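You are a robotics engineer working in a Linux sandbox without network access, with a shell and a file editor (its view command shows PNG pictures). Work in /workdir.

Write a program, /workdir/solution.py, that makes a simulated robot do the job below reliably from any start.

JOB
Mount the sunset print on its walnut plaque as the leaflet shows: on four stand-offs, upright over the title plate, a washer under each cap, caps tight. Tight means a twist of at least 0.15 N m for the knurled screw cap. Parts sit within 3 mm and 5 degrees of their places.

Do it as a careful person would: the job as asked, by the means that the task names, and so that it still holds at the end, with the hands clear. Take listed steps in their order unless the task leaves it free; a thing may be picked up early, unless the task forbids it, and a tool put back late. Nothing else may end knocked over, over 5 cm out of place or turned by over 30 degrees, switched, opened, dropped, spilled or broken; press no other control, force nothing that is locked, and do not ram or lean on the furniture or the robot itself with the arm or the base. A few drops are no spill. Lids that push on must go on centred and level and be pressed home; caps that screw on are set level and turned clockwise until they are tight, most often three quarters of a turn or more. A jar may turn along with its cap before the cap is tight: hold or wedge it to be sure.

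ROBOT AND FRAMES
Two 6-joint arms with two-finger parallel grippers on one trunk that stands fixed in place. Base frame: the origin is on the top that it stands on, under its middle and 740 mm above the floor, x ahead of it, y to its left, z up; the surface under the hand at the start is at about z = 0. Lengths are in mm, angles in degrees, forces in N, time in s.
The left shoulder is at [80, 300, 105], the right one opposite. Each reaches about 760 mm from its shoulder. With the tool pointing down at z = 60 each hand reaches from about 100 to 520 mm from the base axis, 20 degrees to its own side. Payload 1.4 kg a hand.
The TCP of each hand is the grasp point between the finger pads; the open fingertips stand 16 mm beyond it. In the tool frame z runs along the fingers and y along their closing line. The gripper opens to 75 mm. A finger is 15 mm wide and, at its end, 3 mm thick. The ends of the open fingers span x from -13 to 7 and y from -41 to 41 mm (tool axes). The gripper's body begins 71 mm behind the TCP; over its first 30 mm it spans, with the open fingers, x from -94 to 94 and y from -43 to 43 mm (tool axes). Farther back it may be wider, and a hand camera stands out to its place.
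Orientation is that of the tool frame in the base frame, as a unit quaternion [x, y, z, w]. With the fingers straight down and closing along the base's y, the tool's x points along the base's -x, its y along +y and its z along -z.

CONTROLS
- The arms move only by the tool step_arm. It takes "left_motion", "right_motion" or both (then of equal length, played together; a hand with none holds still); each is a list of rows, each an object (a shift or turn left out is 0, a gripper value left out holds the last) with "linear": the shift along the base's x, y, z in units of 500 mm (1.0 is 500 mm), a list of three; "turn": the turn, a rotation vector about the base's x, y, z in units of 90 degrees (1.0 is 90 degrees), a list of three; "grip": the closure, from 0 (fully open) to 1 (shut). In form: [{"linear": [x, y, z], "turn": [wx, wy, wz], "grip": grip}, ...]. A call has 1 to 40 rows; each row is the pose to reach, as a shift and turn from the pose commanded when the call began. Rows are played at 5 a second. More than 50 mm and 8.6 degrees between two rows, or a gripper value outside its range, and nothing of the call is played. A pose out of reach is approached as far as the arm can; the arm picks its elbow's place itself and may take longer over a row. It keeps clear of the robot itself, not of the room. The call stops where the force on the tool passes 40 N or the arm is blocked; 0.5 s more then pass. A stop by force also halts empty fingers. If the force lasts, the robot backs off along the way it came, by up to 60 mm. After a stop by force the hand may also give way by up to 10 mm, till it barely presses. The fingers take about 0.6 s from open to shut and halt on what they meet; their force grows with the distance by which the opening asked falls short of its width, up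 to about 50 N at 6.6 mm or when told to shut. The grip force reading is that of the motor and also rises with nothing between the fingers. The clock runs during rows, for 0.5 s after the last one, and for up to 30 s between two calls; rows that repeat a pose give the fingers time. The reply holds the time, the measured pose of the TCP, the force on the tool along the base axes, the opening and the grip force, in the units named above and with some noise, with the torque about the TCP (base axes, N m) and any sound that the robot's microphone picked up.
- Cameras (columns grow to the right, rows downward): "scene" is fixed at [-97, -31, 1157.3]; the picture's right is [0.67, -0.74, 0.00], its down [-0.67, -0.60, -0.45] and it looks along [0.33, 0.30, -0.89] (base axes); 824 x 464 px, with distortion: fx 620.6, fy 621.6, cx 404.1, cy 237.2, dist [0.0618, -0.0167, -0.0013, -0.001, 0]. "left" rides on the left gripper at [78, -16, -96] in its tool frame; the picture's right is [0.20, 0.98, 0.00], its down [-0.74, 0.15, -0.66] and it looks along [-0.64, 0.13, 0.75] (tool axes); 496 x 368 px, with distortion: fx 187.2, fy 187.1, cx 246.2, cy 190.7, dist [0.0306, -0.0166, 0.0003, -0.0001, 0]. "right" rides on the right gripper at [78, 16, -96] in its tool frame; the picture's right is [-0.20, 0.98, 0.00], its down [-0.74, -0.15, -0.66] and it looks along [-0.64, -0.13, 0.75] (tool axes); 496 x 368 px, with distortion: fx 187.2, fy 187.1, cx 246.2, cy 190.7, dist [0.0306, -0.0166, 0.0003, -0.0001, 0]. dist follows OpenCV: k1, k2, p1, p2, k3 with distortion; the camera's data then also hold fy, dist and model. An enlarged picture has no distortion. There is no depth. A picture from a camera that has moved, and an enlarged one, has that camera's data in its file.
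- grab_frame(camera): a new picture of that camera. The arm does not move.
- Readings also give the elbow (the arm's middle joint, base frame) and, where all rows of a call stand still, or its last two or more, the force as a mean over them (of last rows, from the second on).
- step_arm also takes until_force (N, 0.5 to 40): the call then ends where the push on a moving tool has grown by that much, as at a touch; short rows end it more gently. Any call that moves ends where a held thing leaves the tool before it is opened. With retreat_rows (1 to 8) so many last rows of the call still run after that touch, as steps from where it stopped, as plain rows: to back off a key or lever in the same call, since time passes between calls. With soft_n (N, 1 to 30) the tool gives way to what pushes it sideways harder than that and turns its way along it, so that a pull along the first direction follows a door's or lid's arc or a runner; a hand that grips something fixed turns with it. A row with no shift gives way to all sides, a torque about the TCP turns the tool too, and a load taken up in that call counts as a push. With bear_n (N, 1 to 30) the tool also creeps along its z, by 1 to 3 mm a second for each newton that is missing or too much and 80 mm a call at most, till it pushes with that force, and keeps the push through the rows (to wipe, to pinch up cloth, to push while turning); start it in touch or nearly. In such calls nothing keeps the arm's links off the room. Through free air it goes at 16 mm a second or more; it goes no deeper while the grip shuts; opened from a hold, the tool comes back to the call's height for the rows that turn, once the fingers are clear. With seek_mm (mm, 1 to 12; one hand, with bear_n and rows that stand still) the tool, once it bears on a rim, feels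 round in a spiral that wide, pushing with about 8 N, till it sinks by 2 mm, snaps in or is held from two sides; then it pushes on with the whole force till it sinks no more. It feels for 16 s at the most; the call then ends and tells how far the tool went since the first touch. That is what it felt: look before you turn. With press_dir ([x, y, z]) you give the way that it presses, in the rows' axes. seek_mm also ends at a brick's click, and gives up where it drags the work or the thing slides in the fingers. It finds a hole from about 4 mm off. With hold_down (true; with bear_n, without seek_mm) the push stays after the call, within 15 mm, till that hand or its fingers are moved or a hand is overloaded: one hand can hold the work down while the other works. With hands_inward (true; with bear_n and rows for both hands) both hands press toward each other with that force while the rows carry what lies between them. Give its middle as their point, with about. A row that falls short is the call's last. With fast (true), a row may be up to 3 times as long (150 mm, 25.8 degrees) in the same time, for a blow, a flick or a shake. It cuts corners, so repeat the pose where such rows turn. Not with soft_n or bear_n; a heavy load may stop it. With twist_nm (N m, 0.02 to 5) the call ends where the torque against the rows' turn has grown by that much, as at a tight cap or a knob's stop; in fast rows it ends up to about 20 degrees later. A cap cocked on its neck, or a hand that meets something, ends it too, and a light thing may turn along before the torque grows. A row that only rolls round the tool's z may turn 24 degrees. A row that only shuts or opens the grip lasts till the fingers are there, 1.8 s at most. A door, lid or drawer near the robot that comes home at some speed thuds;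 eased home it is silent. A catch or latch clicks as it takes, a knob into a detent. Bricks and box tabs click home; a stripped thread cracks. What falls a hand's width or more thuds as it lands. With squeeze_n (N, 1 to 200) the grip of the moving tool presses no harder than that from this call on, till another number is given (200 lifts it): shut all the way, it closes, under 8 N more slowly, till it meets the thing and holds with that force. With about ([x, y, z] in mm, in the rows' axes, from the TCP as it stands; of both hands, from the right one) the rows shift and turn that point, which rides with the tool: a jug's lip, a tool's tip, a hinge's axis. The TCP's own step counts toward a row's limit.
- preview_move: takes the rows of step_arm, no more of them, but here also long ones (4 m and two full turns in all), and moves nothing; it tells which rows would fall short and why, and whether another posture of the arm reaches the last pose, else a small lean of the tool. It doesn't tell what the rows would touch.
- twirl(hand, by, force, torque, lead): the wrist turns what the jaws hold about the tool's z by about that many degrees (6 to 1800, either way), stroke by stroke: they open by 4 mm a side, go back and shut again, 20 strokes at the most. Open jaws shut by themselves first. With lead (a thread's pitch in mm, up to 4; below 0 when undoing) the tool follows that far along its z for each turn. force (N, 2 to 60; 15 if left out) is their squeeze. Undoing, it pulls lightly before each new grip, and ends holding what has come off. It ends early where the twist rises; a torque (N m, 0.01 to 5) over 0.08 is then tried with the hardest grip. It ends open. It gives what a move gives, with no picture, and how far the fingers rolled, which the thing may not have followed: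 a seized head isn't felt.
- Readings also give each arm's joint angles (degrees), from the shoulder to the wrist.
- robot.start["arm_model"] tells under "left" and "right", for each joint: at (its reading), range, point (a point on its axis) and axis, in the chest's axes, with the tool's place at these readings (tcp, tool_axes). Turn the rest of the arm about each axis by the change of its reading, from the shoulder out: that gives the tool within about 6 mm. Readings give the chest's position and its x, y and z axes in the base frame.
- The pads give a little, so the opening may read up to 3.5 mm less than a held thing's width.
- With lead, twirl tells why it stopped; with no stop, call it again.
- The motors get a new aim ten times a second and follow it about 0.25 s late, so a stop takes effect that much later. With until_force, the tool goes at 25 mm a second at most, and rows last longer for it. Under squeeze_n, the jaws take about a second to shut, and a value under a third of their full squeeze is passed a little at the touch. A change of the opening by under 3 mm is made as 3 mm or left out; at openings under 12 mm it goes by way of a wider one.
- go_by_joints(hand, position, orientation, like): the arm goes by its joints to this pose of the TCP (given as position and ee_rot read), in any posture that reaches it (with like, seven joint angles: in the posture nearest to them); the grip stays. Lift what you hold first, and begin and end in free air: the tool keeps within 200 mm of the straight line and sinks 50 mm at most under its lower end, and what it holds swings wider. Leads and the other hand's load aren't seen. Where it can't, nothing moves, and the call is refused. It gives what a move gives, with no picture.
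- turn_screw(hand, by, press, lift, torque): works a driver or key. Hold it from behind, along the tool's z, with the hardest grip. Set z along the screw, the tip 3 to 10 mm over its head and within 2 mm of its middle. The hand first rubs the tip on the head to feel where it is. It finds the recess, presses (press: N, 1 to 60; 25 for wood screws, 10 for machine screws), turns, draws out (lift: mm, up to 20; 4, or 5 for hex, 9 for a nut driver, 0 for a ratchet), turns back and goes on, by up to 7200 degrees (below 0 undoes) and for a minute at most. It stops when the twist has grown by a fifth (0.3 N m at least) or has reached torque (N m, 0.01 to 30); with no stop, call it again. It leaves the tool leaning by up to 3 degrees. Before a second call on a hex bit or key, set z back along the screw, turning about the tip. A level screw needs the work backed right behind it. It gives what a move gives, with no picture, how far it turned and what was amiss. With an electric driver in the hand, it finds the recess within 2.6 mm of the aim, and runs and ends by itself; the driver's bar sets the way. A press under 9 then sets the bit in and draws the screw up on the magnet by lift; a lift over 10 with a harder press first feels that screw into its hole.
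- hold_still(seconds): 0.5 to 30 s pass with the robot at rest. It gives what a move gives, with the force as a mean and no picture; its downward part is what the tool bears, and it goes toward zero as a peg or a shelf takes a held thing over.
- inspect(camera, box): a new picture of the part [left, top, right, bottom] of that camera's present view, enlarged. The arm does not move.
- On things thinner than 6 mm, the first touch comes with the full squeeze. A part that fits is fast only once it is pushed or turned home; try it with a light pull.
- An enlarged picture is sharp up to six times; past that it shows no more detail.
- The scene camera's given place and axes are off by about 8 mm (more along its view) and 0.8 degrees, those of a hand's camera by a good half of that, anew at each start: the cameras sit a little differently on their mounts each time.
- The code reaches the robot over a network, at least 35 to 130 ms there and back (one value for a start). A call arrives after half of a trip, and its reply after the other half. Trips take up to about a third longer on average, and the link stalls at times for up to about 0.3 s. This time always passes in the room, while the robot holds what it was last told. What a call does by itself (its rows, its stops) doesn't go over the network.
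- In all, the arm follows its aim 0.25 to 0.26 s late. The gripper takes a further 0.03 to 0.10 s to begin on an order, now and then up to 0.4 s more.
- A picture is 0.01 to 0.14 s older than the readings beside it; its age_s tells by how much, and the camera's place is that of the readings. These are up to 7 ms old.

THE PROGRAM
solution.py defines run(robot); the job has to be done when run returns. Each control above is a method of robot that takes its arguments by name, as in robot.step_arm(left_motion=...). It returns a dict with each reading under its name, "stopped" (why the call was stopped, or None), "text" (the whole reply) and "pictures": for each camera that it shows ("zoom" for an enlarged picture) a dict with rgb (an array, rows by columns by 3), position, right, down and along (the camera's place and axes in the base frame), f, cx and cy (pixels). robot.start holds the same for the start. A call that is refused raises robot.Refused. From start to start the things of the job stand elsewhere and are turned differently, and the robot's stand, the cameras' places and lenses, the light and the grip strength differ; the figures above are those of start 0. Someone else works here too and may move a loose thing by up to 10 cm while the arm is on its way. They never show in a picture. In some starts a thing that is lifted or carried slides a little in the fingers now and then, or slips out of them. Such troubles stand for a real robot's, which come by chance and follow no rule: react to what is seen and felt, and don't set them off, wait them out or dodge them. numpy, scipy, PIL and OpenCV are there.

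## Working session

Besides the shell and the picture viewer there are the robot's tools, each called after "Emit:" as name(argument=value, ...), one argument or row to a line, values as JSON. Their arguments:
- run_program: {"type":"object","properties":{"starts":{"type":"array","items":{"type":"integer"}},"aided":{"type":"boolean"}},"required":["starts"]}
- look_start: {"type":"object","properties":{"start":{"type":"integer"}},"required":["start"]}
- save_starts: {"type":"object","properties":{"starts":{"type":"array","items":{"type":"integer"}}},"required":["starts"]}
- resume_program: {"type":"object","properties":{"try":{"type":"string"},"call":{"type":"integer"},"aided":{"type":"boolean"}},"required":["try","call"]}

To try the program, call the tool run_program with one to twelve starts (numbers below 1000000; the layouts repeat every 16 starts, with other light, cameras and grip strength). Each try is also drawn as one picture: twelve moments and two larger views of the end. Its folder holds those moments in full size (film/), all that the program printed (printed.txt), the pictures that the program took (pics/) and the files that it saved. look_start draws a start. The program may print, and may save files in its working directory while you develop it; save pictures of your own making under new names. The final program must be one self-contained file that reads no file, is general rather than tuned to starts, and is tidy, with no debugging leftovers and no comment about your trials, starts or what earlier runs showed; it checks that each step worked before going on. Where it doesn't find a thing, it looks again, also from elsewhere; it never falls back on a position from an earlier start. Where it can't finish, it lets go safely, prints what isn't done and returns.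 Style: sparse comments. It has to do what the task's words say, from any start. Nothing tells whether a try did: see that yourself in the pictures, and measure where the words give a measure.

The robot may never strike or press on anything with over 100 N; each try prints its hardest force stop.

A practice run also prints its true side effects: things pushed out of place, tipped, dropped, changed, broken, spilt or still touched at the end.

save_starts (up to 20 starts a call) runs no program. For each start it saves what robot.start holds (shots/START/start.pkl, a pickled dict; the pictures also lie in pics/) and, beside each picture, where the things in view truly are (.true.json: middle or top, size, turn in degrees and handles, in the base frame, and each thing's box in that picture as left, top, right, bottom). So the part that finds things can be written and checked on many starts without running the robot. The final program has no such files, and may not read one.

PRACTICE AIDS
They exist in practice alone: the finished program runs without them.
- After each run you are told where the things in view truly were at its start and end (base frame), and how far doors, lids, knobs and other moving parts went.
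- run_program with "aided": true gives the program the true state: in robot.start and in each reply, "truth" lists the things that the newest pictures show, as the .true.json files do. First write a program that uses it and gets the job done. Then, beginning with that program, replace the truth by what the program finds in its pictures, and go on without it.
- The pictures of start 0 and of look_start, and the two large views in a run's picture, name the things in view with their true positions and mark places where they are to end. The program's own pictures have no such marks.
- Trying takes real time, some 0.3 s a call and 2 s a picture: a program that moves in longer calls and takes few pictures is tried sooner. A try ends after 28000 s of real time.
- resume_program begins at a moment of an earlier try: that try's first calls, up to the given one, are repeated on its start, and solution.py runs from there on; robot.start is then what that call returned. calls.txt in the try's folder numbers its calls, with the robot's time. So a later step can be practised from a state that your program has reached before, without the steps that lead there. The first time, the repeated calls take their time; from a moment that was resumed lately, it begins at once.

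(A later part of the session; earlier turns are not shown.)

```bash
cd /workdir && cat src/kin.py src/cam.py src/edge.py
```

```text
import copy
import functools
import itertools
import math
import numpy as np
import cv2
from scipy import ndimage
from scipy.spatial import ConvexHull
from scipy.spatial.transform import Rotation as Rot

UP = np.array([0., 0., 1.])


def vec(*a):
    return np.array(a, float)


def unit(v):
    return v / np.linalg.norm(v, axis=-1, keepdims=True)


def wrap(a):
    return (a + 180.) % 360. - 180.


def rotv(v):
    return Rot.from_rotvec(np.radians(v)).as_matrix()


def logr(R):
    return np.degrees(Rot.from_matrix(R).as_rotvec())


def rx(a):
    c, s = math.cos(math.radians(a)), math.sin(math.radians(a))
    return np.array([[1, 0, 0], [0, c, -s], [0, s, c]])


def ry(a):
    c, s = math.cos(math.radians(a)), math.sin(math.radians(a))
    return np.array([[c, 0, s], [0, 1, 0], [-s, 0, c]])


def rz(a):
    c, s = math.cos(math.radians(a)), math.sin(math.radians(a))
    return np.array([[c, -s, 0], [s, c, 0], [0, 0, 1]])


def pose(R=np.eye(3), p=(0, 0, 0)):
    T = np.eye(4)
    T[:3, :3], T[:3, 3] = R, p
    return T


def inv(T):
    return pose(T[:3, :3].T, -T[:3, :3].T @ T[:3, 3])


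def app(T, P):
    return np.asarray(P, float) @ T[:3, :3].T + T[:3, 3]


def shifted(T, d):
    return pose(T[:3, :3], T[:3, 3] + d)


def heading(v):
    return math.degrees(math.atan2(v[1], v[0]))


def down(yaw, lean=0.):
    """Fingers down, the camera looking toward yaw; lean swings the fingertips that way."""
    return rz(yaw) @ ry(180. - lean)


class Chain:
    """Kinematics of one arm. Angles: base, shoulder, elbow, wrist pitch, wrist yaw, roll."""
    SHOULDER, UPPER, FORE, DROP, WRIST = 20., 264., 245., 60., 74.
    HAND = vec(-44., 0., -166.3)

    def __init__(self, side, model, chest_z):
        self.sign = 1. if side == 'right' else -1.
        self.base = vec(*model['point'][0][:2], chest_z)
        lim = np.array([self.angles(r) for r in np.array(model['range']).T])
        self.lo, self.hi = lim.min(0), lim.max(0)

    def angles(self, j):
        return vec(self.sign * j[0], j[1], j[3], j[4], self.sign * (90. - j[5]), self.sign * j[6])

    def frames(self, q):
        R = rz(q[0])
        out = [pose(R, self.base)]
        for step, turn in (((self.SHOULDER, 0, 0), ry(q[1])), ((0, 0, self.UPPER), ry(q[2] - 90.)),
                           ((self.FORE, 0, self.DROP), ry(q[3])), ((self.WRIST, 0, 0), rz(q[4])),
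                           ((0, 0, 0), rx(q[5]))):
            out.append(out[-1] @ pose(turn, step))
        return out + [out[-1] @ pose(ry(90.)) @ pose(p=-self.HAND)]

    def fk(self, q):
        return self.frames(q)[-1]

    def ik(self, T):
        w = app(T, self.HAND) - self.base
        a1 = heading(w)
        M = rz(-a1) @ T[:3, :3] @ ry(-90.)
        a5 = math.degrees(math.asin(np.clip(M[1, 0], -1, 1)))
        pitch = math.degrees(math.atan2(-M[2, 0], M[0, 0]))
        a6 = math.degrees(math.atan2(-M[1, 2], M[1, 1]))
        r = math.hypot(w[0], w[1]) - self.SHOULDER - self.WRIST * math.cos(math.radians(pitch))
        h = w[2] + self.WRIST * math.sin(math.radians(pitch))
        d, fore = math.hypot(r, h), math.hypot(self.FORE, self.DROP)
        if not abs(self.UPPER - fore) + 1 < d < self.UPPER + fore - .01:
            return None
        a2 = math.degrees(math.atan2(r, h) - math.acos((self.UPPER ** 2 + d * d - fore ** 2) / (2 * self.UPPER * d)))
        bend = 180. - math.degrees(math.acos((self.UPPER ** 2 + fore ** 2 - d * d) / (2 * self.UPPER * fore)))
        a3 = bend + math.degrees(math.atan2(self.DROP, self.FORE))
        return vec(a1, a2, a3, wrap(pitch - a2 - a3 + 90.), a5, a6)

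    def room(self, q):
        """Degrees left to the nearest joint limit or to the stretched elbow."""
        if q is None:
            return -99.
        return min((q - self.lo).min(), (self.hi - q).min(), (q[2] - 22.) / 2)


TABLE = vec(112., 126., 98.)


def soft(x, lo, hi):
    return np.clip((x - lo) / (hi - lo), 0., 1.)


def sample(img, px):
    flat = px.astype(np.float32).reshape(-1, px.shape[-2], 2)
    out = np.concatenate([cv2.remap(img, flat[i:i + 30000], None, cv2.INTER_LINEAR, borderMode=cv2.BORDER_REPLICATE)
                          for i in range(0, len(flat), 30000)])
    return out.reshape(px.shape[:-1] + img.shape[2:])


class View:
    """A picture with its camera. T takes camera coordinates to the base frame."""

    def __init__(self, pic, gain=np.ones(3)):
        self.rgb = pic['rgb']
        self.h, self.w = self.rgb.shape[:2]
        c = self.rgb[::4, ::4].reshape(-1, 3) + 1.
        green = c[(c[:, 1] > 1.03 * c[:, 0]) & (c[:, 1] > 1.12 * c[:, 2]) & (c[:, 1] > 70)]
        self.gain = TABLE / np.median(green, 0) if len(green) > .12 * len(c) else gain
        self.img = (self.rgb * self.gain).astype(np.float32)
        self.open = np.ones((self.h, self.w), np.float32)
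        u, _, v = np.linalg.svd(np.c_[pic['right'], pic['down'], pic['along']])
        self.T = pose(u @ v, pic['position'])
        self.f = vec(pic['f'], pic.get('fy', pic['f']))
        self.c = vec(pic['cx'], pic['cy'])
        self.dist = np.asarray(pic.get('dist', np.zeros(5)), float)

    def bend(self, n):
        k1, k2, p1, p2, k3 = self.dist
        x, y = n[..., 0], n[..., 1]
        r2 = np.minimum(x * x + y * y, 3.2)
        k = 1 + r2 * (k1 + r2 * (k2 + r2 * k3))
        return np.stack([x * k + 2 * p1 * x * y + p2 * (r2 + 2 * x * x),
                         y * k + p1 * (r2 + 2 * y * y) + 2 * p2 * x * y], -1)

    def pix(self, C):
        """Pixels of points given in camera coordinates."""
        n = C[..., :2] / np.maximum(C[..., 2:], 1.)
        px = (self.bend(n) if self.dist.any() else n) * self.f + self.c
        return np.where(C[..., 2:] > 1., np.clip(px, -9000, 9000), -9000.)

    def ray(self, px):
        d = (np.asarray(px, float) - self.c) / self.f
        n = d.copy()
        for _ in range(6 if self.dist.any() else 0):
            n += d - self.bend(n)
        return np.concatenate([n, np.ones_like(n[..., :1])], -1)

    def project(self, P):
        return self.pix(app(inv(self.T), P))

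    def on_plane(self, px, z):
        d = self.ray(px) @ self.T[:3, :3].T
        return self.T[:3, 3] + d * ((z - self.T[2, 3]) / d[..., 2:])

    def clear(self, px, margin=2):
        """Whether these pixels lie in the picture and are not covered."""
        inside = ((px >= margin) & (px <= vec(self.w, self.h) - 1 - margin)).all(-1)
        at = np.where(inside[..., None], px + .5, 0).astype(int)
        return inside & (self.open[at[..., 1], at[..., 0]] > 0)

    def covered(self, hulls, margin=1.5):
        """A copy that leaves out what lies behind these convex sets of points."""
        view = copy.copy(self)
        view.open = self.open.copy()
        for C in (app(inv(self.T), hull) for hull in hulls):
            C = C[C[:, 2] > 8]
            if len(C) > 2:
                outline = cv2.convexHull(np.round(self.pix(C)).astype(np.int32))
                cv2.fillConvexPoly(view.open, outline, 0.)
                cv2.polylines(view.open, [outline], True, 0., max(1, int(2 * margin * self.f[0] / max(120., C[:, 2].mean()))))
        return view

    def bare(self):
        view = copy.copy(self)
        view.open = np.ones_like(self.open)
        return view

    def box(self, C, span):
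        """The part of the picture that is span mm wide round this point (camera coordinates)."""
        half = np.clip(span / 2 * self.f[0] / C[2], self.w / 12, self.w / 2) * vec(1., self.h / self.w)
        middle = np.clip(self.pix(C), half, vec(self.w, self.h) - half)
        return [int(round(v)) for v in (*(middle - half), *(middle + half))]


class Edges:
    """Points on a thing's edges. The outside lies toward D x (line of sight); r rounds the edge."""

    def __init__(self, P, D, test, r=0., sigma=.3):
        self.P, self.test, self.r, self.sigma = np.asarray(P, float), test, r, sigma
        self.D = np.broadcast_to(D, self.P.shape)

    def only(self, keep):
        return Edges(self.P[keep], self.D[keep], self.test, self.r, self.sigma)

    def seen_from(self, eye):
        N = unit(np.cross(self.D, eye - self.P))
        return self.P + self.r * N, N


def line(a, b, test, step=4., trim=0., **k):
    a, b = vec(*a), vec(*b)
    d = np.linalg.norm(b - a)
    s = np.linspace(trim, d - trim, max(2, int(d / step)))
    return Edges(a + s[:, None] * (b - a) / d, (b - a) / d, test, **k)


def circle(n):
    a = np.arange(n) * 2 * np.pi / n
    return np.c_[np.cos(a), np.sin(a), 0 * a]


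def ring(c, radius, test, n=32, **k):
    return Edges(vec(*c) + radius * circle(n), np.cross(UP, circle(n)), test, **k)


def corners(half_x, half_y, z, y=0.):
    return vec((-half_x, y - half_y, z), (half_x, y - half_y, z), (half_x, y + half_y, z), (-half_x, y + half_y, z))


def sides(c):
    return zip(c, np.roll(c, -1, 0))


def merged(edges):
    groups = {}
    for e in edges:
        groups.setdefault((e.test, e.r, e.sigma), []).append(e)
    return [Edges(np.concatenate([e.P for e in g]), np.concatenate([e.D for e in g]), *key)
            for key, g in groups.items()]


def probe(view, T, e, reach):
    """Looks across each edge point for the real edge. Gives model points, found pixels, normals, quality."""
    M = inv(view.T) @ T
    P, N = e.seen_from(inv(M)[:3, 3])
    px = view.pix(app(M, P))
    ok = view.clear(px, 4)
    if not ok.any():
        return None
    P, N, px = P[ok], N[ok], px[ok]
    t = unit(view.pix(app(M, P + .1 * e.D[ok])) - px + 1e-9)
    n = np.c_[t[:, 1], -t[:, 0]]
    n *= np.sign(((view.pix(app(M, P + .1 * N)) - px) * n).sum(1))[:, None]
    g, k = 4, int(2 * reach) + 1
    s = np.arange(-k - g - 1, k + g + 2) * .5
    at = px[:, None] + s[None, :, None] * n[:, None]
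    prof = sum(sample(view.img, at + j * t[:, None]) for j in (-1, 0, 1)) / 3
    a, b = prof[:, :-2 * g], prof[:, 2 * g:]
    way = unit(b - a + 1e-3)
    steep = ((prof[:, g + 1:-g + 1] - prof[:, g - 1:-g - 1]) * way).sum(-1)
    good = e.test(a, b) * view.clear(at[:, g:-g])
    score = good * np.sqrt(np.maximum(steep, 0) + 1) * (1 - .3 * (s[g:-g] / s[-g]) ** 2)
    best, rows = score[:, 1:-1].argmax(1) + 1, np.arange(len(P))
    near = (best + g)[:, None] + np.arange(-g, g + 1)
    level = (prof[rows[:, None], near] * way[rows, best][:, None]).sum(-1)
    rise = np.maximum(np.diff(level, axis=1), 0) ** 2 + 1e-6
    off = (rise * (s[near][:, 1:] - .25)).sum(1) / rise.sum(1)
    return P, px + off[:, None] * n, n, good[rows, best] * soft(steep[rows, best], 1., 5.)


def gap(A, B):
    """Shift (mm) and turn (degrees) that take pose B to pose A."""
    return np.r_[A[:3, 3] - B[:3, 3], logr(A[:3, :3] @ B[:3, :3].T)]


def moved(T, d):
    return pose(rotv(d[3:]) @ T[:3, :3], T[:3, 3] + d[:3])


def doubt(mm, deg):
    return np.diag(np.r_[np.broadcast_to(mm, 3), np.broadcast_to(deg, 3)] ** 2.)


class Fit:
    """T and cov count the prior in; info and pull are what the picture alone tells about gap(pose, T)."""

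    def __init__(self, T, cov, info=np.zeros((6, 6)), pull=np.zeros(6), tally=None):
        self.T, self.cov, self.info, self.pull, self.tally = T, cov, info, pull, tally or {}

    def hits(self, *tests):
        return sum(n for t, (n, _) in self.tally.items() if not tests or t in tests)

    def share(self, *tests):
        return self.hits(*tests) / max(1, sum(n for t, (_, n) in self.tally.items() if not tests or t in tests))

    def spread(self, p):
        """Standard deviation (mm) of where a point of the model lies."""
        J = np.c_[np.eye(3), np.cross(np.eye(3), self.T[:3, :3] @ p).T * np.pi / 180]
        return math.sqrt(np.trace(J @ self.cov @ J.T))


def track(views, model, T0, cov, reaches=(12, 6, 3, 2), start=None):
    """Fits a thing's pose to its edges. cov tells how well T0 is known (base axes)."""
    T, prior = T0 if start is None else start, np.linalg.inv(cov)
    for reach in reaches:
        found = [(v, e, *hit) for v in views for e in merged(model(app(inv(T), v.T[:3, 3]), v))
                 if len(e.P) and (hit := probe(v, T, e, reach))]
        if not found:
            return Fit(T0, cov)
        for scale in np.geomspace(max(reach / 2, 1.), max(reach / 6, .5), 5):
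            H, g, tally = np.zeros((6, 6)), np.zeros(6), {}
            for v, e, P, px, n, good in found:
                lever = P @ T[:3, :3].T
                C = app(inv(v.T), lever + T[:3, 3])
                at = v.pix(C)
                res = ((px - at) * n).sum(1)
                J = np.stack([((v.pix(C + .01 * d) - at) * n).sum(1) * 100 for d in v.T[:3, :3]], 1)
                J = np.c_[J, np.cross(lever, J) * np.pi / 180]
                w = good / (1 + (res / (scale * e.sigma / .3)) ** 2) ** 2 / (2 * e.sigma) ** 2
                H += J.T @ (J * w[:, None])
                g += J.T @ (res * w)
                hit = (good > .3) & (np.abs(res) < 4 * e.sigma)
                tally[e.test] = np.add(tally.get(e.test, 0), (hit.sum(), len(hit)))
            d = np.linalg.solve(H + prior, g + prior @ gap(T0, T))
            T = moved(T, d)
    return Fit(T, np.linalg.inv(H + prior), H, g - H @ d, tally)
```

```bash
cd /workdir && cat src/things.py src/belief.py src/arm.py
```

```text
def warmth(c):
    return (c[..., 0] - c[..., 1]) / (c[..., 0] + c[..., 1] + 8.)


def light(c):
    return np.log(c.mean(-1) + 10.)


def tint(c):
    """Redness, blueness and brightness of a colour, each against the table's."""
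    r, g, b = np.moveaxis(np.log((c + 4.) / (TABLE + 4.).astype(np.float32)), -1, 0)
    return r - g, b - g, g


def is_table(c):
    red, blue, lit = tint(c)
    return soft(red, .12, .06) * soft(red, -.25, -.15) * soft(blue, .2, .12) * soft(blue, -.22, -.12) * soft(lit, .55, .4)


def is_walnut(c):
    red, blue, lit = tint(c)
    return soft(red, .24, .3) * soft(red, .62, .54) * soft(blue, -.19, -.11) * soft(blue, .25, .16) * soft(lit, .25, .05)


def is_pine(c):
    red, blue, lit = tint(c)
    return soft(red, .2, .3) * soft(red, .62, .54) * soft(blue, -.06, -.14) * soft(lit, -.35, -.15)


def is_hills(c):
    red, blue, _ = tint(c)
    return soft(red, .25, .35) * soft(blue, .17, .28)


def is_sky(c):
    red, blue, lit = tint(c)
    return np.maximum(soft(red, .15, .25) * soft(blue, -.06, -.16) * soft(lit, -.1, .1), .7 * soft(lit, .45, .6))


def is_steel(c):
    red, blue, lit = tint(c)
    return soft(red, .05, .11) * soft(red, .4, .32) * soft(blue, -.13, -.06) * soft(blue, .45, .35) * soft(lit, -.55, -.3)


def is_black(c):
    red, blue, lit = tint(c)
    return soft(lit, -.2, -.45) * soft(red, .42, .34) * soft(blue, -.1, 0.) * soft(red, .06, .12)


def differ(a, b):
    return soft(np.linalg.norm(np.log((a + 10.) / (b + 10.)), axis=-1), .06, .25)


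def walnut_edge(a, b):
    return soft(warmth(a) - warmth(b), .05, .15) * soft(warmth(b), .03, -.02) * soft(warmth(a), .03, .1)


def foot_edge(a, b):
    return soft(warmth(a) - warmth(b), .04, .12) * soft(warmth(b), .06, .01) * soft(warmth(a), .03, .1)


def title_edge(a, b):
    yellow = tint(b)[1] - tint(a)[1]
    return (soft(light(a) - light(b), .15, .45) * soft(warmth(b), .03, .1)
            * soft(np.maximum(yellow / 2, (light(a) - light(b)) / 4 - .05), .05, .2))


def stud_edge(a, b):
    return soft(warmth(b) - warmth(a), .02, .1) * soft(warmth(b), .05, .1) * soft(light(a) - light(b), -.3, .2)


def proud_edge(a, b):
    return differ(a, b) * soft(np.linalg.norm(np.subtract(tint(a)[:2], np.reshape((.2, .12), (2, 1, 1))), axis=0), .35, .2)


def pine_edge(a, b):
    return soft(warmth(a) - warmth(b), .04, .12) * soft(warmth(b), .05, 0.) * soft(light(a) - light(b), -.2, .1)


def print_edge(a, b):
    inner = np.maximum(is_hills(a), is_sky(a))
    return inner * differ(a, b) * soft(inner - np.maximum(is_hills(b), is_sky(b)), .1, .5)


def bore_edge(a, b):
    return differ(a, b) * np.maximum(is_hills(b), is_sky(b))


def finger_edge(a, b):
    return soft(light(b) - light(a), .1, .35) * soft(a.max(-1), 105, 80) * soft(np.abs(tint(a)[0] - .2), .2, .12)


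PLAQUE, BOARD, PRINT = vec(121.92, 91.44, 20.), vec(105., 85., 8.), vec(101.6, 63.5, 41.)
STUDS = corners(86.36, 48.26, 50.3, 8.7)
HOLES = corners(86.36, 48.26, 0.)
REST, SEAT = vec(60., 40., 40.), vec(0., 8.7, 40.)


def slab(eye, size, top_test, r=0.):
    out = []
    for (a, b), (c, d) in zip(sides(corners(*(size - r))), sides(corners(*size[:2], 0.))):
        facing = unit(np.cross(b - a, UP)) @ unit(eye - (a + b) / 2)
        if facing < 0:
            out.append(line(a, b, top_test, 4, 3, r=r))
        elif facing > .15:
            out.append(line(c, d, foot_edge, 8, 6, sigma=.8))
    return out


def stud_edges(eye, top, low, test):
    foot, toward = vec(*top[:2], low), circle(16) @ unit((eye - top) * [1, 1, 0])
    out = [line(foot, top, test, 1.5, 2., r=2.9), line(top, foot, test, 1.5, 2., r=2.9),
           ring(top, 2.1, test, 16).only(toward < -.7)]
    return out + [ring(foot, 2.9, test, 16).only(toward > .3)] * int(low == PLAQUE[2])


def plaque_model(eye, view, stack, mounted):
    """stack: the height up to which each stud is hidden. mounted: the print's pose on the plaque, or None."""
    out = slab(eye, PLAQUE, walnut_edge, 3.) + [line(a, b, title_edge, 3, 2) for a, b in sides(corners(40., 9., 20.3, -74.7))]
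    if mounted is not None:
        out = [e.only(~within(e.P + (eye - e.P) * (SEAT[2] - e.P[:, 2:]) / (eye[2] - e.P[:, 2:]) - SEAT, PRINT, 3)) for e in out]
        out += [line(a, b, print_edge, 5, 3, sigma=.5) for a, b in sides(app(mounted, corners(*PRINT[:2], 0.)))]
    test = stud_edge if mounted is None else proud_edge
    return out + [e for top, low in zip(STUDS, stack) if low < 45 for e in stud_edges(eye, top, low, test)]


def board_model(eye, view):
    return slab(eye, BOARD, pine_edge)


def print_model(eye, view):
    rim = [line(a, b, print_edge, 4, 3) for a, b in sides(corners(*PRINT[:2], 0.))]
    return rim + [ring(c, 4., bore_edge, 12, sigma=.5) for c in HOLES
                  if view and view.f[0] * (eye - c)[2] > .9 * (eye - c) @ (eye - c)]


def finger_model(eye, view):
    """The outline of both fingers in the tool frame."""
    out, half = [], view.width / 2
    for s in (-1, 1):
        outer = [(7 - .06 * z, s * (half + t), z) for z, t in ((11, 2.65), (-15, 6.3), (-21, 8.6), (-40, 15.8))]
        runs = [(a, b, vec(0, s, 0), 1.5) for a, b in zip(outer, outer[1:])]
        runs.append(((4.6, s * (half + .9), 16), (4.6, s * (half + 1.7), 16), UP, .25))
        if half > 30:
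            far = [(x, s * (half + .45), z) for x, z in ((-14.6, 8), (-26, -8), (-35.6, -24))]
            runs += [(a, b, vec(0, -s, 0), 1.5) for a, b in zip(far, far[1:])]
            runs.append(((-4, s * (half + .45), 16.4), (1, s * (half + .45), 16.4), vec(0, -s, 0), 1.))
        for a, b, outward, step in runs:
            if np.cross(np.subtract(b, a), eye - a) @ outward < 0:
                a, b = b, a
            out.append(line(a, b, finger_edge, step, sigma=.4))
    return out


def hand_hulls(width):
    """Convex pieces of the gripper in the tool frame."""
    out = [np.r_[corners(49., 46., -64.), corners(49., 46., -100.)] - (45., 0, 0)]
    for s in (-1, 1):
        cuts = [[(x, s * (width / 2 + y), z) for x in span for y in (0, t)]
                for z, span, t in ((16.5, (-7, 6), 2.7), (-15, (-31, 8), 6.5), (-66, (-66, 13), 27))]
        out += [vec(*cuts[0], *cuts[1]), vec(*cuts[1], *cuts[2])]
    return out


class Belief:
    """Kalman filter over the arms' errors and the places of the large things."""

    def __init__(self):
        self.x, self.P = np.zeros(0), np.zeros((0, 0))

    def add(self, mean, sigma):
        n = len(self.x)
        self.x = np.r_[self.x, np.zeros(len(mean))]
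        self.P = np.pad(self.P, (0, len(mean)))
        at = np.arange(n, len(self.x))
        self.reset(at, mean, sigma)
        return at

    def reset(self, at, mean, sigma):
        self.x[at] = mean
        self.P[at, :] = self.P[:, at] = 0
        self.P[at, at] = np.square(sigma)

    def loosen(self, at, sigma):
        self.P[at, at] += np.square(sigma)

    def slope(self, f, at, x):
        y = f(x)
        J = np.zeros((len(y), len(x)))
        for i in at:
            J[:, i] = (f(x + .01 * (np.arange(len(x)) == i)) - y) / .01
        return y, J

    def spread(self, f, at):
        J = self.slope(f, at, self.x)[1]
        return J @ self.P @ J.T

    def learn(self, f, at, noise, gate=np.inf):
        """Takes in that f(state) is zero within noise, unless that is too unlikely."""
        x = self.x
        for _ in range(3):
            y, J = self.slope(f, at, x)
            y += J @ (self.x - x)
            S = np.linalg.inv(J @ self.P @ J.T + noise)
            K = self.P @ J.T @ S
            x, last = self.x - K @ y, x
            if np.abs(x - last).max() < .5:
                break
        surprise = y @ S @ y
        if surprise < gate:
            A = np.eye(len(x)) - K @ J
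            self.x, self.P = x, A @ self.P @ A.T + K @ noise @ K.T
        return surprise


VERBOSE = False  #D
class Setback(Exception):
    """A step went wrong in a way that another try may mend."""


class Stopped(Setback):
    """The robot ended a move early."""


def stride(A, B):
    """The size of a step between two poses in mm, a turn counted like the shift that takes as long."""
    d = gap(A, B)
    return max(np.linalg.norm(d[:3]), 5.6 * np.linalg.norm(d[3:]))


def fewest_turns(J, off):
    """Joint turns that undo an error, by the joints whose jerks disturb least."""
    J, off, best = np.r_[J, np.diag([.25] * 5 + [.08])], np.r_[off, np.zeros(6)], []
    for used in map(np.array, list(itertools.product((0, 1), repeat=6))[1:]):
        turns = -np.linalg.lstsq(J * used, off, rcond=None)[0] * used
        jerks = np.log1p((.15 * np.linalg.norm(J, axis=0)) ** 2) @ used
        best.append((jerks + 2.5 * np.sum((off + J @ turns) ** 2), np.clip(turns, -4, 4)))
    return min(best, key=lambda b: b[0])[1]


class Arm:
    """One arm. Joint angles are as read; poses are true ones, as far as the belief knows the arm's errors."""
    FRICTION, SAG = vec(.5, 1.25, .95, .75, .6, .8), vec(0., .2, .05, .15, 0., 0.)
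    PLAY = np.r_[[.25] * 3, [.06] * 6, np.zeros(12)]

    def __init__(self, robot, side, belief):
        self.robot, self.side, self.belief = robot, side, belief
        self.chain = Chain(side, robot.start['arm_model'][side], robot.start['chest position'][2])
        self.lag = np.array([self.SAG - self.FRICTION, self.SAG + self.FRICTION])
        self.kick, self.aim, self.gain, self.hold = self.lag.copy(), None, np.ones(3), None
        self.note(robot.start)
        home = self.chain.fk(self.q)
        self.mount = inv(home) @ View(robot.start['pictures'][side]).T
        # base shift, joint offsets, camera shift and turn, backlash
        self.at = belief.add(np.r_[np.zeros(15), [.1] * 6],
                             np.r_[[25.] * 3, 1., 1., 1., 4., 3., 3., [6.] * 3, [.5] * 3, [.05] * 6])
        belief.learn(lambda x: gap(self.tool(x=x), home)[:3], self.at, doubt(4., 0.)[:3, :3])
        self.wide = self.make_view(robot.start['pictures'][side])

    def note(self, reply):
        """Takes the readings; the position is finer than the rounded joint angles."""
        q = self.chain.angles(reply[self.side + '_joint angles'])
        p = self.chain.fk(q)[:3, 3]
        J = np.stack([(self.chain.fk(q + d * 1e-3)[:3, 3] - p) * 1e3 for d in np.eye(6)], 1)
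        self.q = q + np.linalg.solve(J.T @ J + 9 * np.eye(6), J.T @ (reply[self.side + '_position'] - p))
        self.width, self.force = reply[self.side + '_width'], vec(*reply[self.side + '_wrist_force'])
        if self.aim is None:
            self.aim = self.q
        self.slack = np.clip((self.aim - self.q - self.SAG - self.droop(self.q)) / self.FRICTION * 1.3, -1, 1)

    def droop(self, q):
        """What must be added to the joints' aims to carry the load."""
        if not self.hold:
            return 0.
        z = [app(self.chain.fk(q + d), self.hold.pose()[:3, 3])[2] for d in np.r_[np.zeros((1, 6)), np.eye(6)]]
        return self.hold.weight * (z[1:] - z[0])

    def tool(self, q=None, slack=0., x=None):
        e = (self.belief.x if x is None else x)[self.at]
        if q is None:
            q, slack = self.q, self.slack
        return shifted(self.chain.fk(q + e[3:9] - e[15:] * slack), e[:3])

    def lens(self, x=None):
        """The camera's pose in the tool frame."""
        return moved(self.mount, (self.belief.x if x is None else x)[self.at][9:15])

    def solve(self, T):
        e = self.belief.x[self.at]
        q = self.chain.ik(shifted(T, -e[:3]))
        return None if q is None else q - e[3:9]

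    def make_view(self, pic):
        view = View(pic, self.gain)
        view.source, view.q, view.slack, view.width = self, self.q, self.slack, self.width
        self.gain = view.gain
        self.place(view)
        return view.covered(self.hulls() + self.load())

    def hulls(self):
        return [app(self.tool(), hull) for hull in hand_hulls(self.width)]

    def load(self):
        return [app(self.tool(), self.hold.points())] if self.hold else []

    def camera(self, view, x=None):
        return self.tool(view.q, view.slack, x) @ self.lens(x)

    def place(self, view):
        view.T = self.camera(view)

    def find_fingers(self, views):
        """Learns from the fingers' outline where the camera sits on the hand."""
        bare = [v.bare() for v in views]
        for v in bare:
            v.T = self.mount
        along = self.mount[:3, 2]
        fit = max((track(bare, finger_model, np.eye(4), doubt(6., .3), (14, 8, 4, 2, 2), pose(p=d * along))
                   for d in (-7, 0, 7)), key=Fit.hits)
        tip = vec(3., 0., 12.)
        seen = app(inv(self.mount) @ fit.T, tip)
        if fit.share() > .55 and fit.spread(tip) < 1.5:
            self.belief.learn(lambda x: app(self.lens(x), seen) - tip, self.at, np.eye(3) * .7 ** 2)

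    def call(self, name, **args):
        reply = getattr(self.robot, name)(**args)
        self.note(reply)
        return reply

    def play(self, aims, grip=None, **options):
        """Plays joint aims as rows."""
        fk, rows, last = self.chain.fk, [], self.aim
        for aim in aims:
            aim = np.clip(aim, self.chain.lo + .1, self.chain.hi - .1)
            n = int(stride(fk(aim), fk(last)) / 46) + 1
            rows += [last + (aim - last) * (i + 1) / n for i in range(n)]
            last = aim
        for i in range(0, len(rows), 40):
            part = rows[i:i + 40]
            steps = [gap(fk(aim), fk(self.aim)) for aim in part]
            motion = [{'linear': (d[:3] / 500).tolist(), 'turn': (d[3:] / 90).tolist()} for d in steps]
            if grip is not None:
                motion = [dict(row, grip=1 - grip / 75) for row in motion]
            self.aim = part[-1]
            reply = self.call('step_arm', **{self.side + '_motion': motion}, **options)
            if reply['stopped'] or 'out of reach' in reply['text']:
                self.aim = self.q
                raise Stopped(reply['stopped'] or 'a pose is out of reach')

    def follow(self, path, pace=34., **options):
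        """Goes through these joint angles, aiming ahead by what friction holds back."""
        if any(q is None for q in path):
            raise Setback('a pose is out of reach')
        points = np.array([self.q, *path])
        tools = [self.chain.fk(q) for q in points]
        lengths = [max(stride(a, b), 4 * np.abs(p - q).max(), 1e-3)
                   for a, b, p, q in zip(tools, tools[1:], points, points[1:])]
        marks = np.r_[0, np.cumsum(lengths)]
        left, stops = min(1.5, pace), [marks[-1]]
        while stops[0] > 1.3 * left:
            stops.insert(0, stops[0] - left)
            left = min(3 * left, pace)
        stops = np.union1d(stops, [m for m, d in zip(marks[1:], lengths) if d > 20])
        ahead, last, aims = self.aim - self.q - self.droop(self.q), self.q, []
        for s in stops:
            q = vec(*(np.interp(s, marks, column) for column in points.T))
            way = np.where(np.abs(points[-1] - points[0]) + np.ptp(points, axis=0) > .3, np.sign(q - last), 0)
            ahead = np.where(way > 0, self.lag[1], np.where(way < 0, self.lag[0], ahead))
            aims.append(q + ahead + self.droop(q))
            last = q
        self.play(aims + aims[-1:], **options)
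        for j in np.nonzero((np.abs(points[-1] - points[-2]) > 1.5) & (self.hold is None))[0]:
            side, lag = int(points[-1, j] > points[-2, j]), self.aim[j] - self.q[j]
            if abs(lag - self.lag[side, j]) < .7:
                self.lag[side, j] += .15 * (lag - self.lag[side, j])

    def straight(self, T, start=None):
        """Joint angles along a straight line to this pose, or None."""
        start = self.tool() if start is None else start
        n = int(stride(T, start) / 12) + 1
        path = [self.solve(moved(start, gap(T, start) * (i + 1) / n)) for i in range(n)]
        return None if min(map(self.chain.room, path)) < -1.5 else path

    def slide(self, T, pace=12., within=None):
        """Goes straight to a pose, and corrects until it is within so many mm."""
        path = self.straight(T)
        if path is None:
            raise Setback('a pose is out of reach')
        self.follow(path, pace)
        self.kick = self.lag.copy()
        for _ in range(5 * (within is not None)):
            turns = path[-1] - self.q
            if np.linalg.norm(gap(T, self.tool())[:3]) < within or np.abs(turns).max() < .2:
                break
            self.adjust(turns * (np.abs(turns) >= .2))

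    def jog(self, *goals):
        """Turns some joints a little, step after step; the others are left to their friction."""
        aims, aim, q = [], self.aim, self.q
        for goal in goals:
            aim = np.where(goal == q, aim, goal + self.droop(goal) + np.where(goal > q, self.kick[1], self.kick[0]))
            aims, q = aims + [aim] * 3, goal
        self.play(aims)

    def adjust(self, turns, back=np.zeros(6)):
        """Turns joints, some after a step back, and learns by how much they fall short."""
        goal = self.q + turns
        self.jog(*[self.q + back] * int(back.any()), goal)
        for j in np.nonzero(turns)[0]:
            side = int(turns[j] > back[j])
            self.kick[side, j] = np.clip(self.kick[side, j] + .55 * (goal - self.q)[j], *(self.lag[side, j] + vec(-1.2, 1.2)))

    def misses(self, points, goals, turns=0.):
        """By how much (x, y) points of the tool would miss their goals if the shoulder alone took them down, and their heights."""
        at, on = (app(self.tool(self.q + turns + d, self.slack), points) for d in (0., .01 * np.eye(6)[1]))
        off, way = at - goals, on - at
        return off - way * off[:, 2:] / way[:, 2:] * (1, 1, 0)

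    def line_up(self, points, goals, height, within):
        """Brings points of the tool over their goals. Joints move in jerks, so as few as will do are tried until it fits."""
        scale = vec(within, within, 2.5)
        for n in range(30):
            off = self.misses(points, goals)
            left = (off - height * UP) / scale
            if np.linalg.norm(left, axis=1).max() < 1 + n / 30:
                return
            J = np.stack([(self.misses(points, goals, .01 * d) - off) * 100 for d in np.eye(6)], -1)
            rise, J = J[:, 2].mean(0), (J / scale[:, None]).reshape(-1, 6) / math.sqrt(len(off))
            turns = fewest_turns(J, left.ravel() / math.sqrt(len(off)))
            back = np.where(np.abs(rise) > .5, np.sign(rise), -np.sign(self.slack + 1e-6))
            start = self.q  #D
            self.adjust(turns, .6 * back * (turns != 0) * (np.abs(turns) < .35))
            if VERBOSE: print('      up', n, off.round(1).tolist(), turns, self.q - start)  #D
        print('    line_up gave up', off)  #D

    def dip(self, point, z):
        """Takes a point of the tool to this height by the shoulder alone, which does not make it skid where it touches."""
        shoulder = np.eye(6)[1]
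        at, on = (app(self.tool(self.q + d * shoulder, self.slack), point)[2] for d in (0., 1.))
        self.jog(self.q + shoulder * (z - at) / (on - at))

    def grip(self, width, rows=2, **options):
        self.play([self.aim] * rows, grip=width, **options)

    def picture(self, name, **args):
        """A picture taken at rest."""
        for _ in range(3):
            pic, = getattr(self.robot, name)(camera=self.side, **args)['pictures'].values()
            if stride(View(pic).T, self.chain.fk(self.q) @ self.mount) < 1.2:
                break
            self.call('hold_still', seconds=.5)
        return self.make_view(pic)

    def look(self):
        self.wide = self.picture('grab_frame')
        return self.wide

    def zoom(self, point, span):
        """An enlarged picture, span mm wide at this point."""
        return self.picture('inspect', box=self.wide.box(app(inv(self.tool() @ self.lens()), point), span))
```

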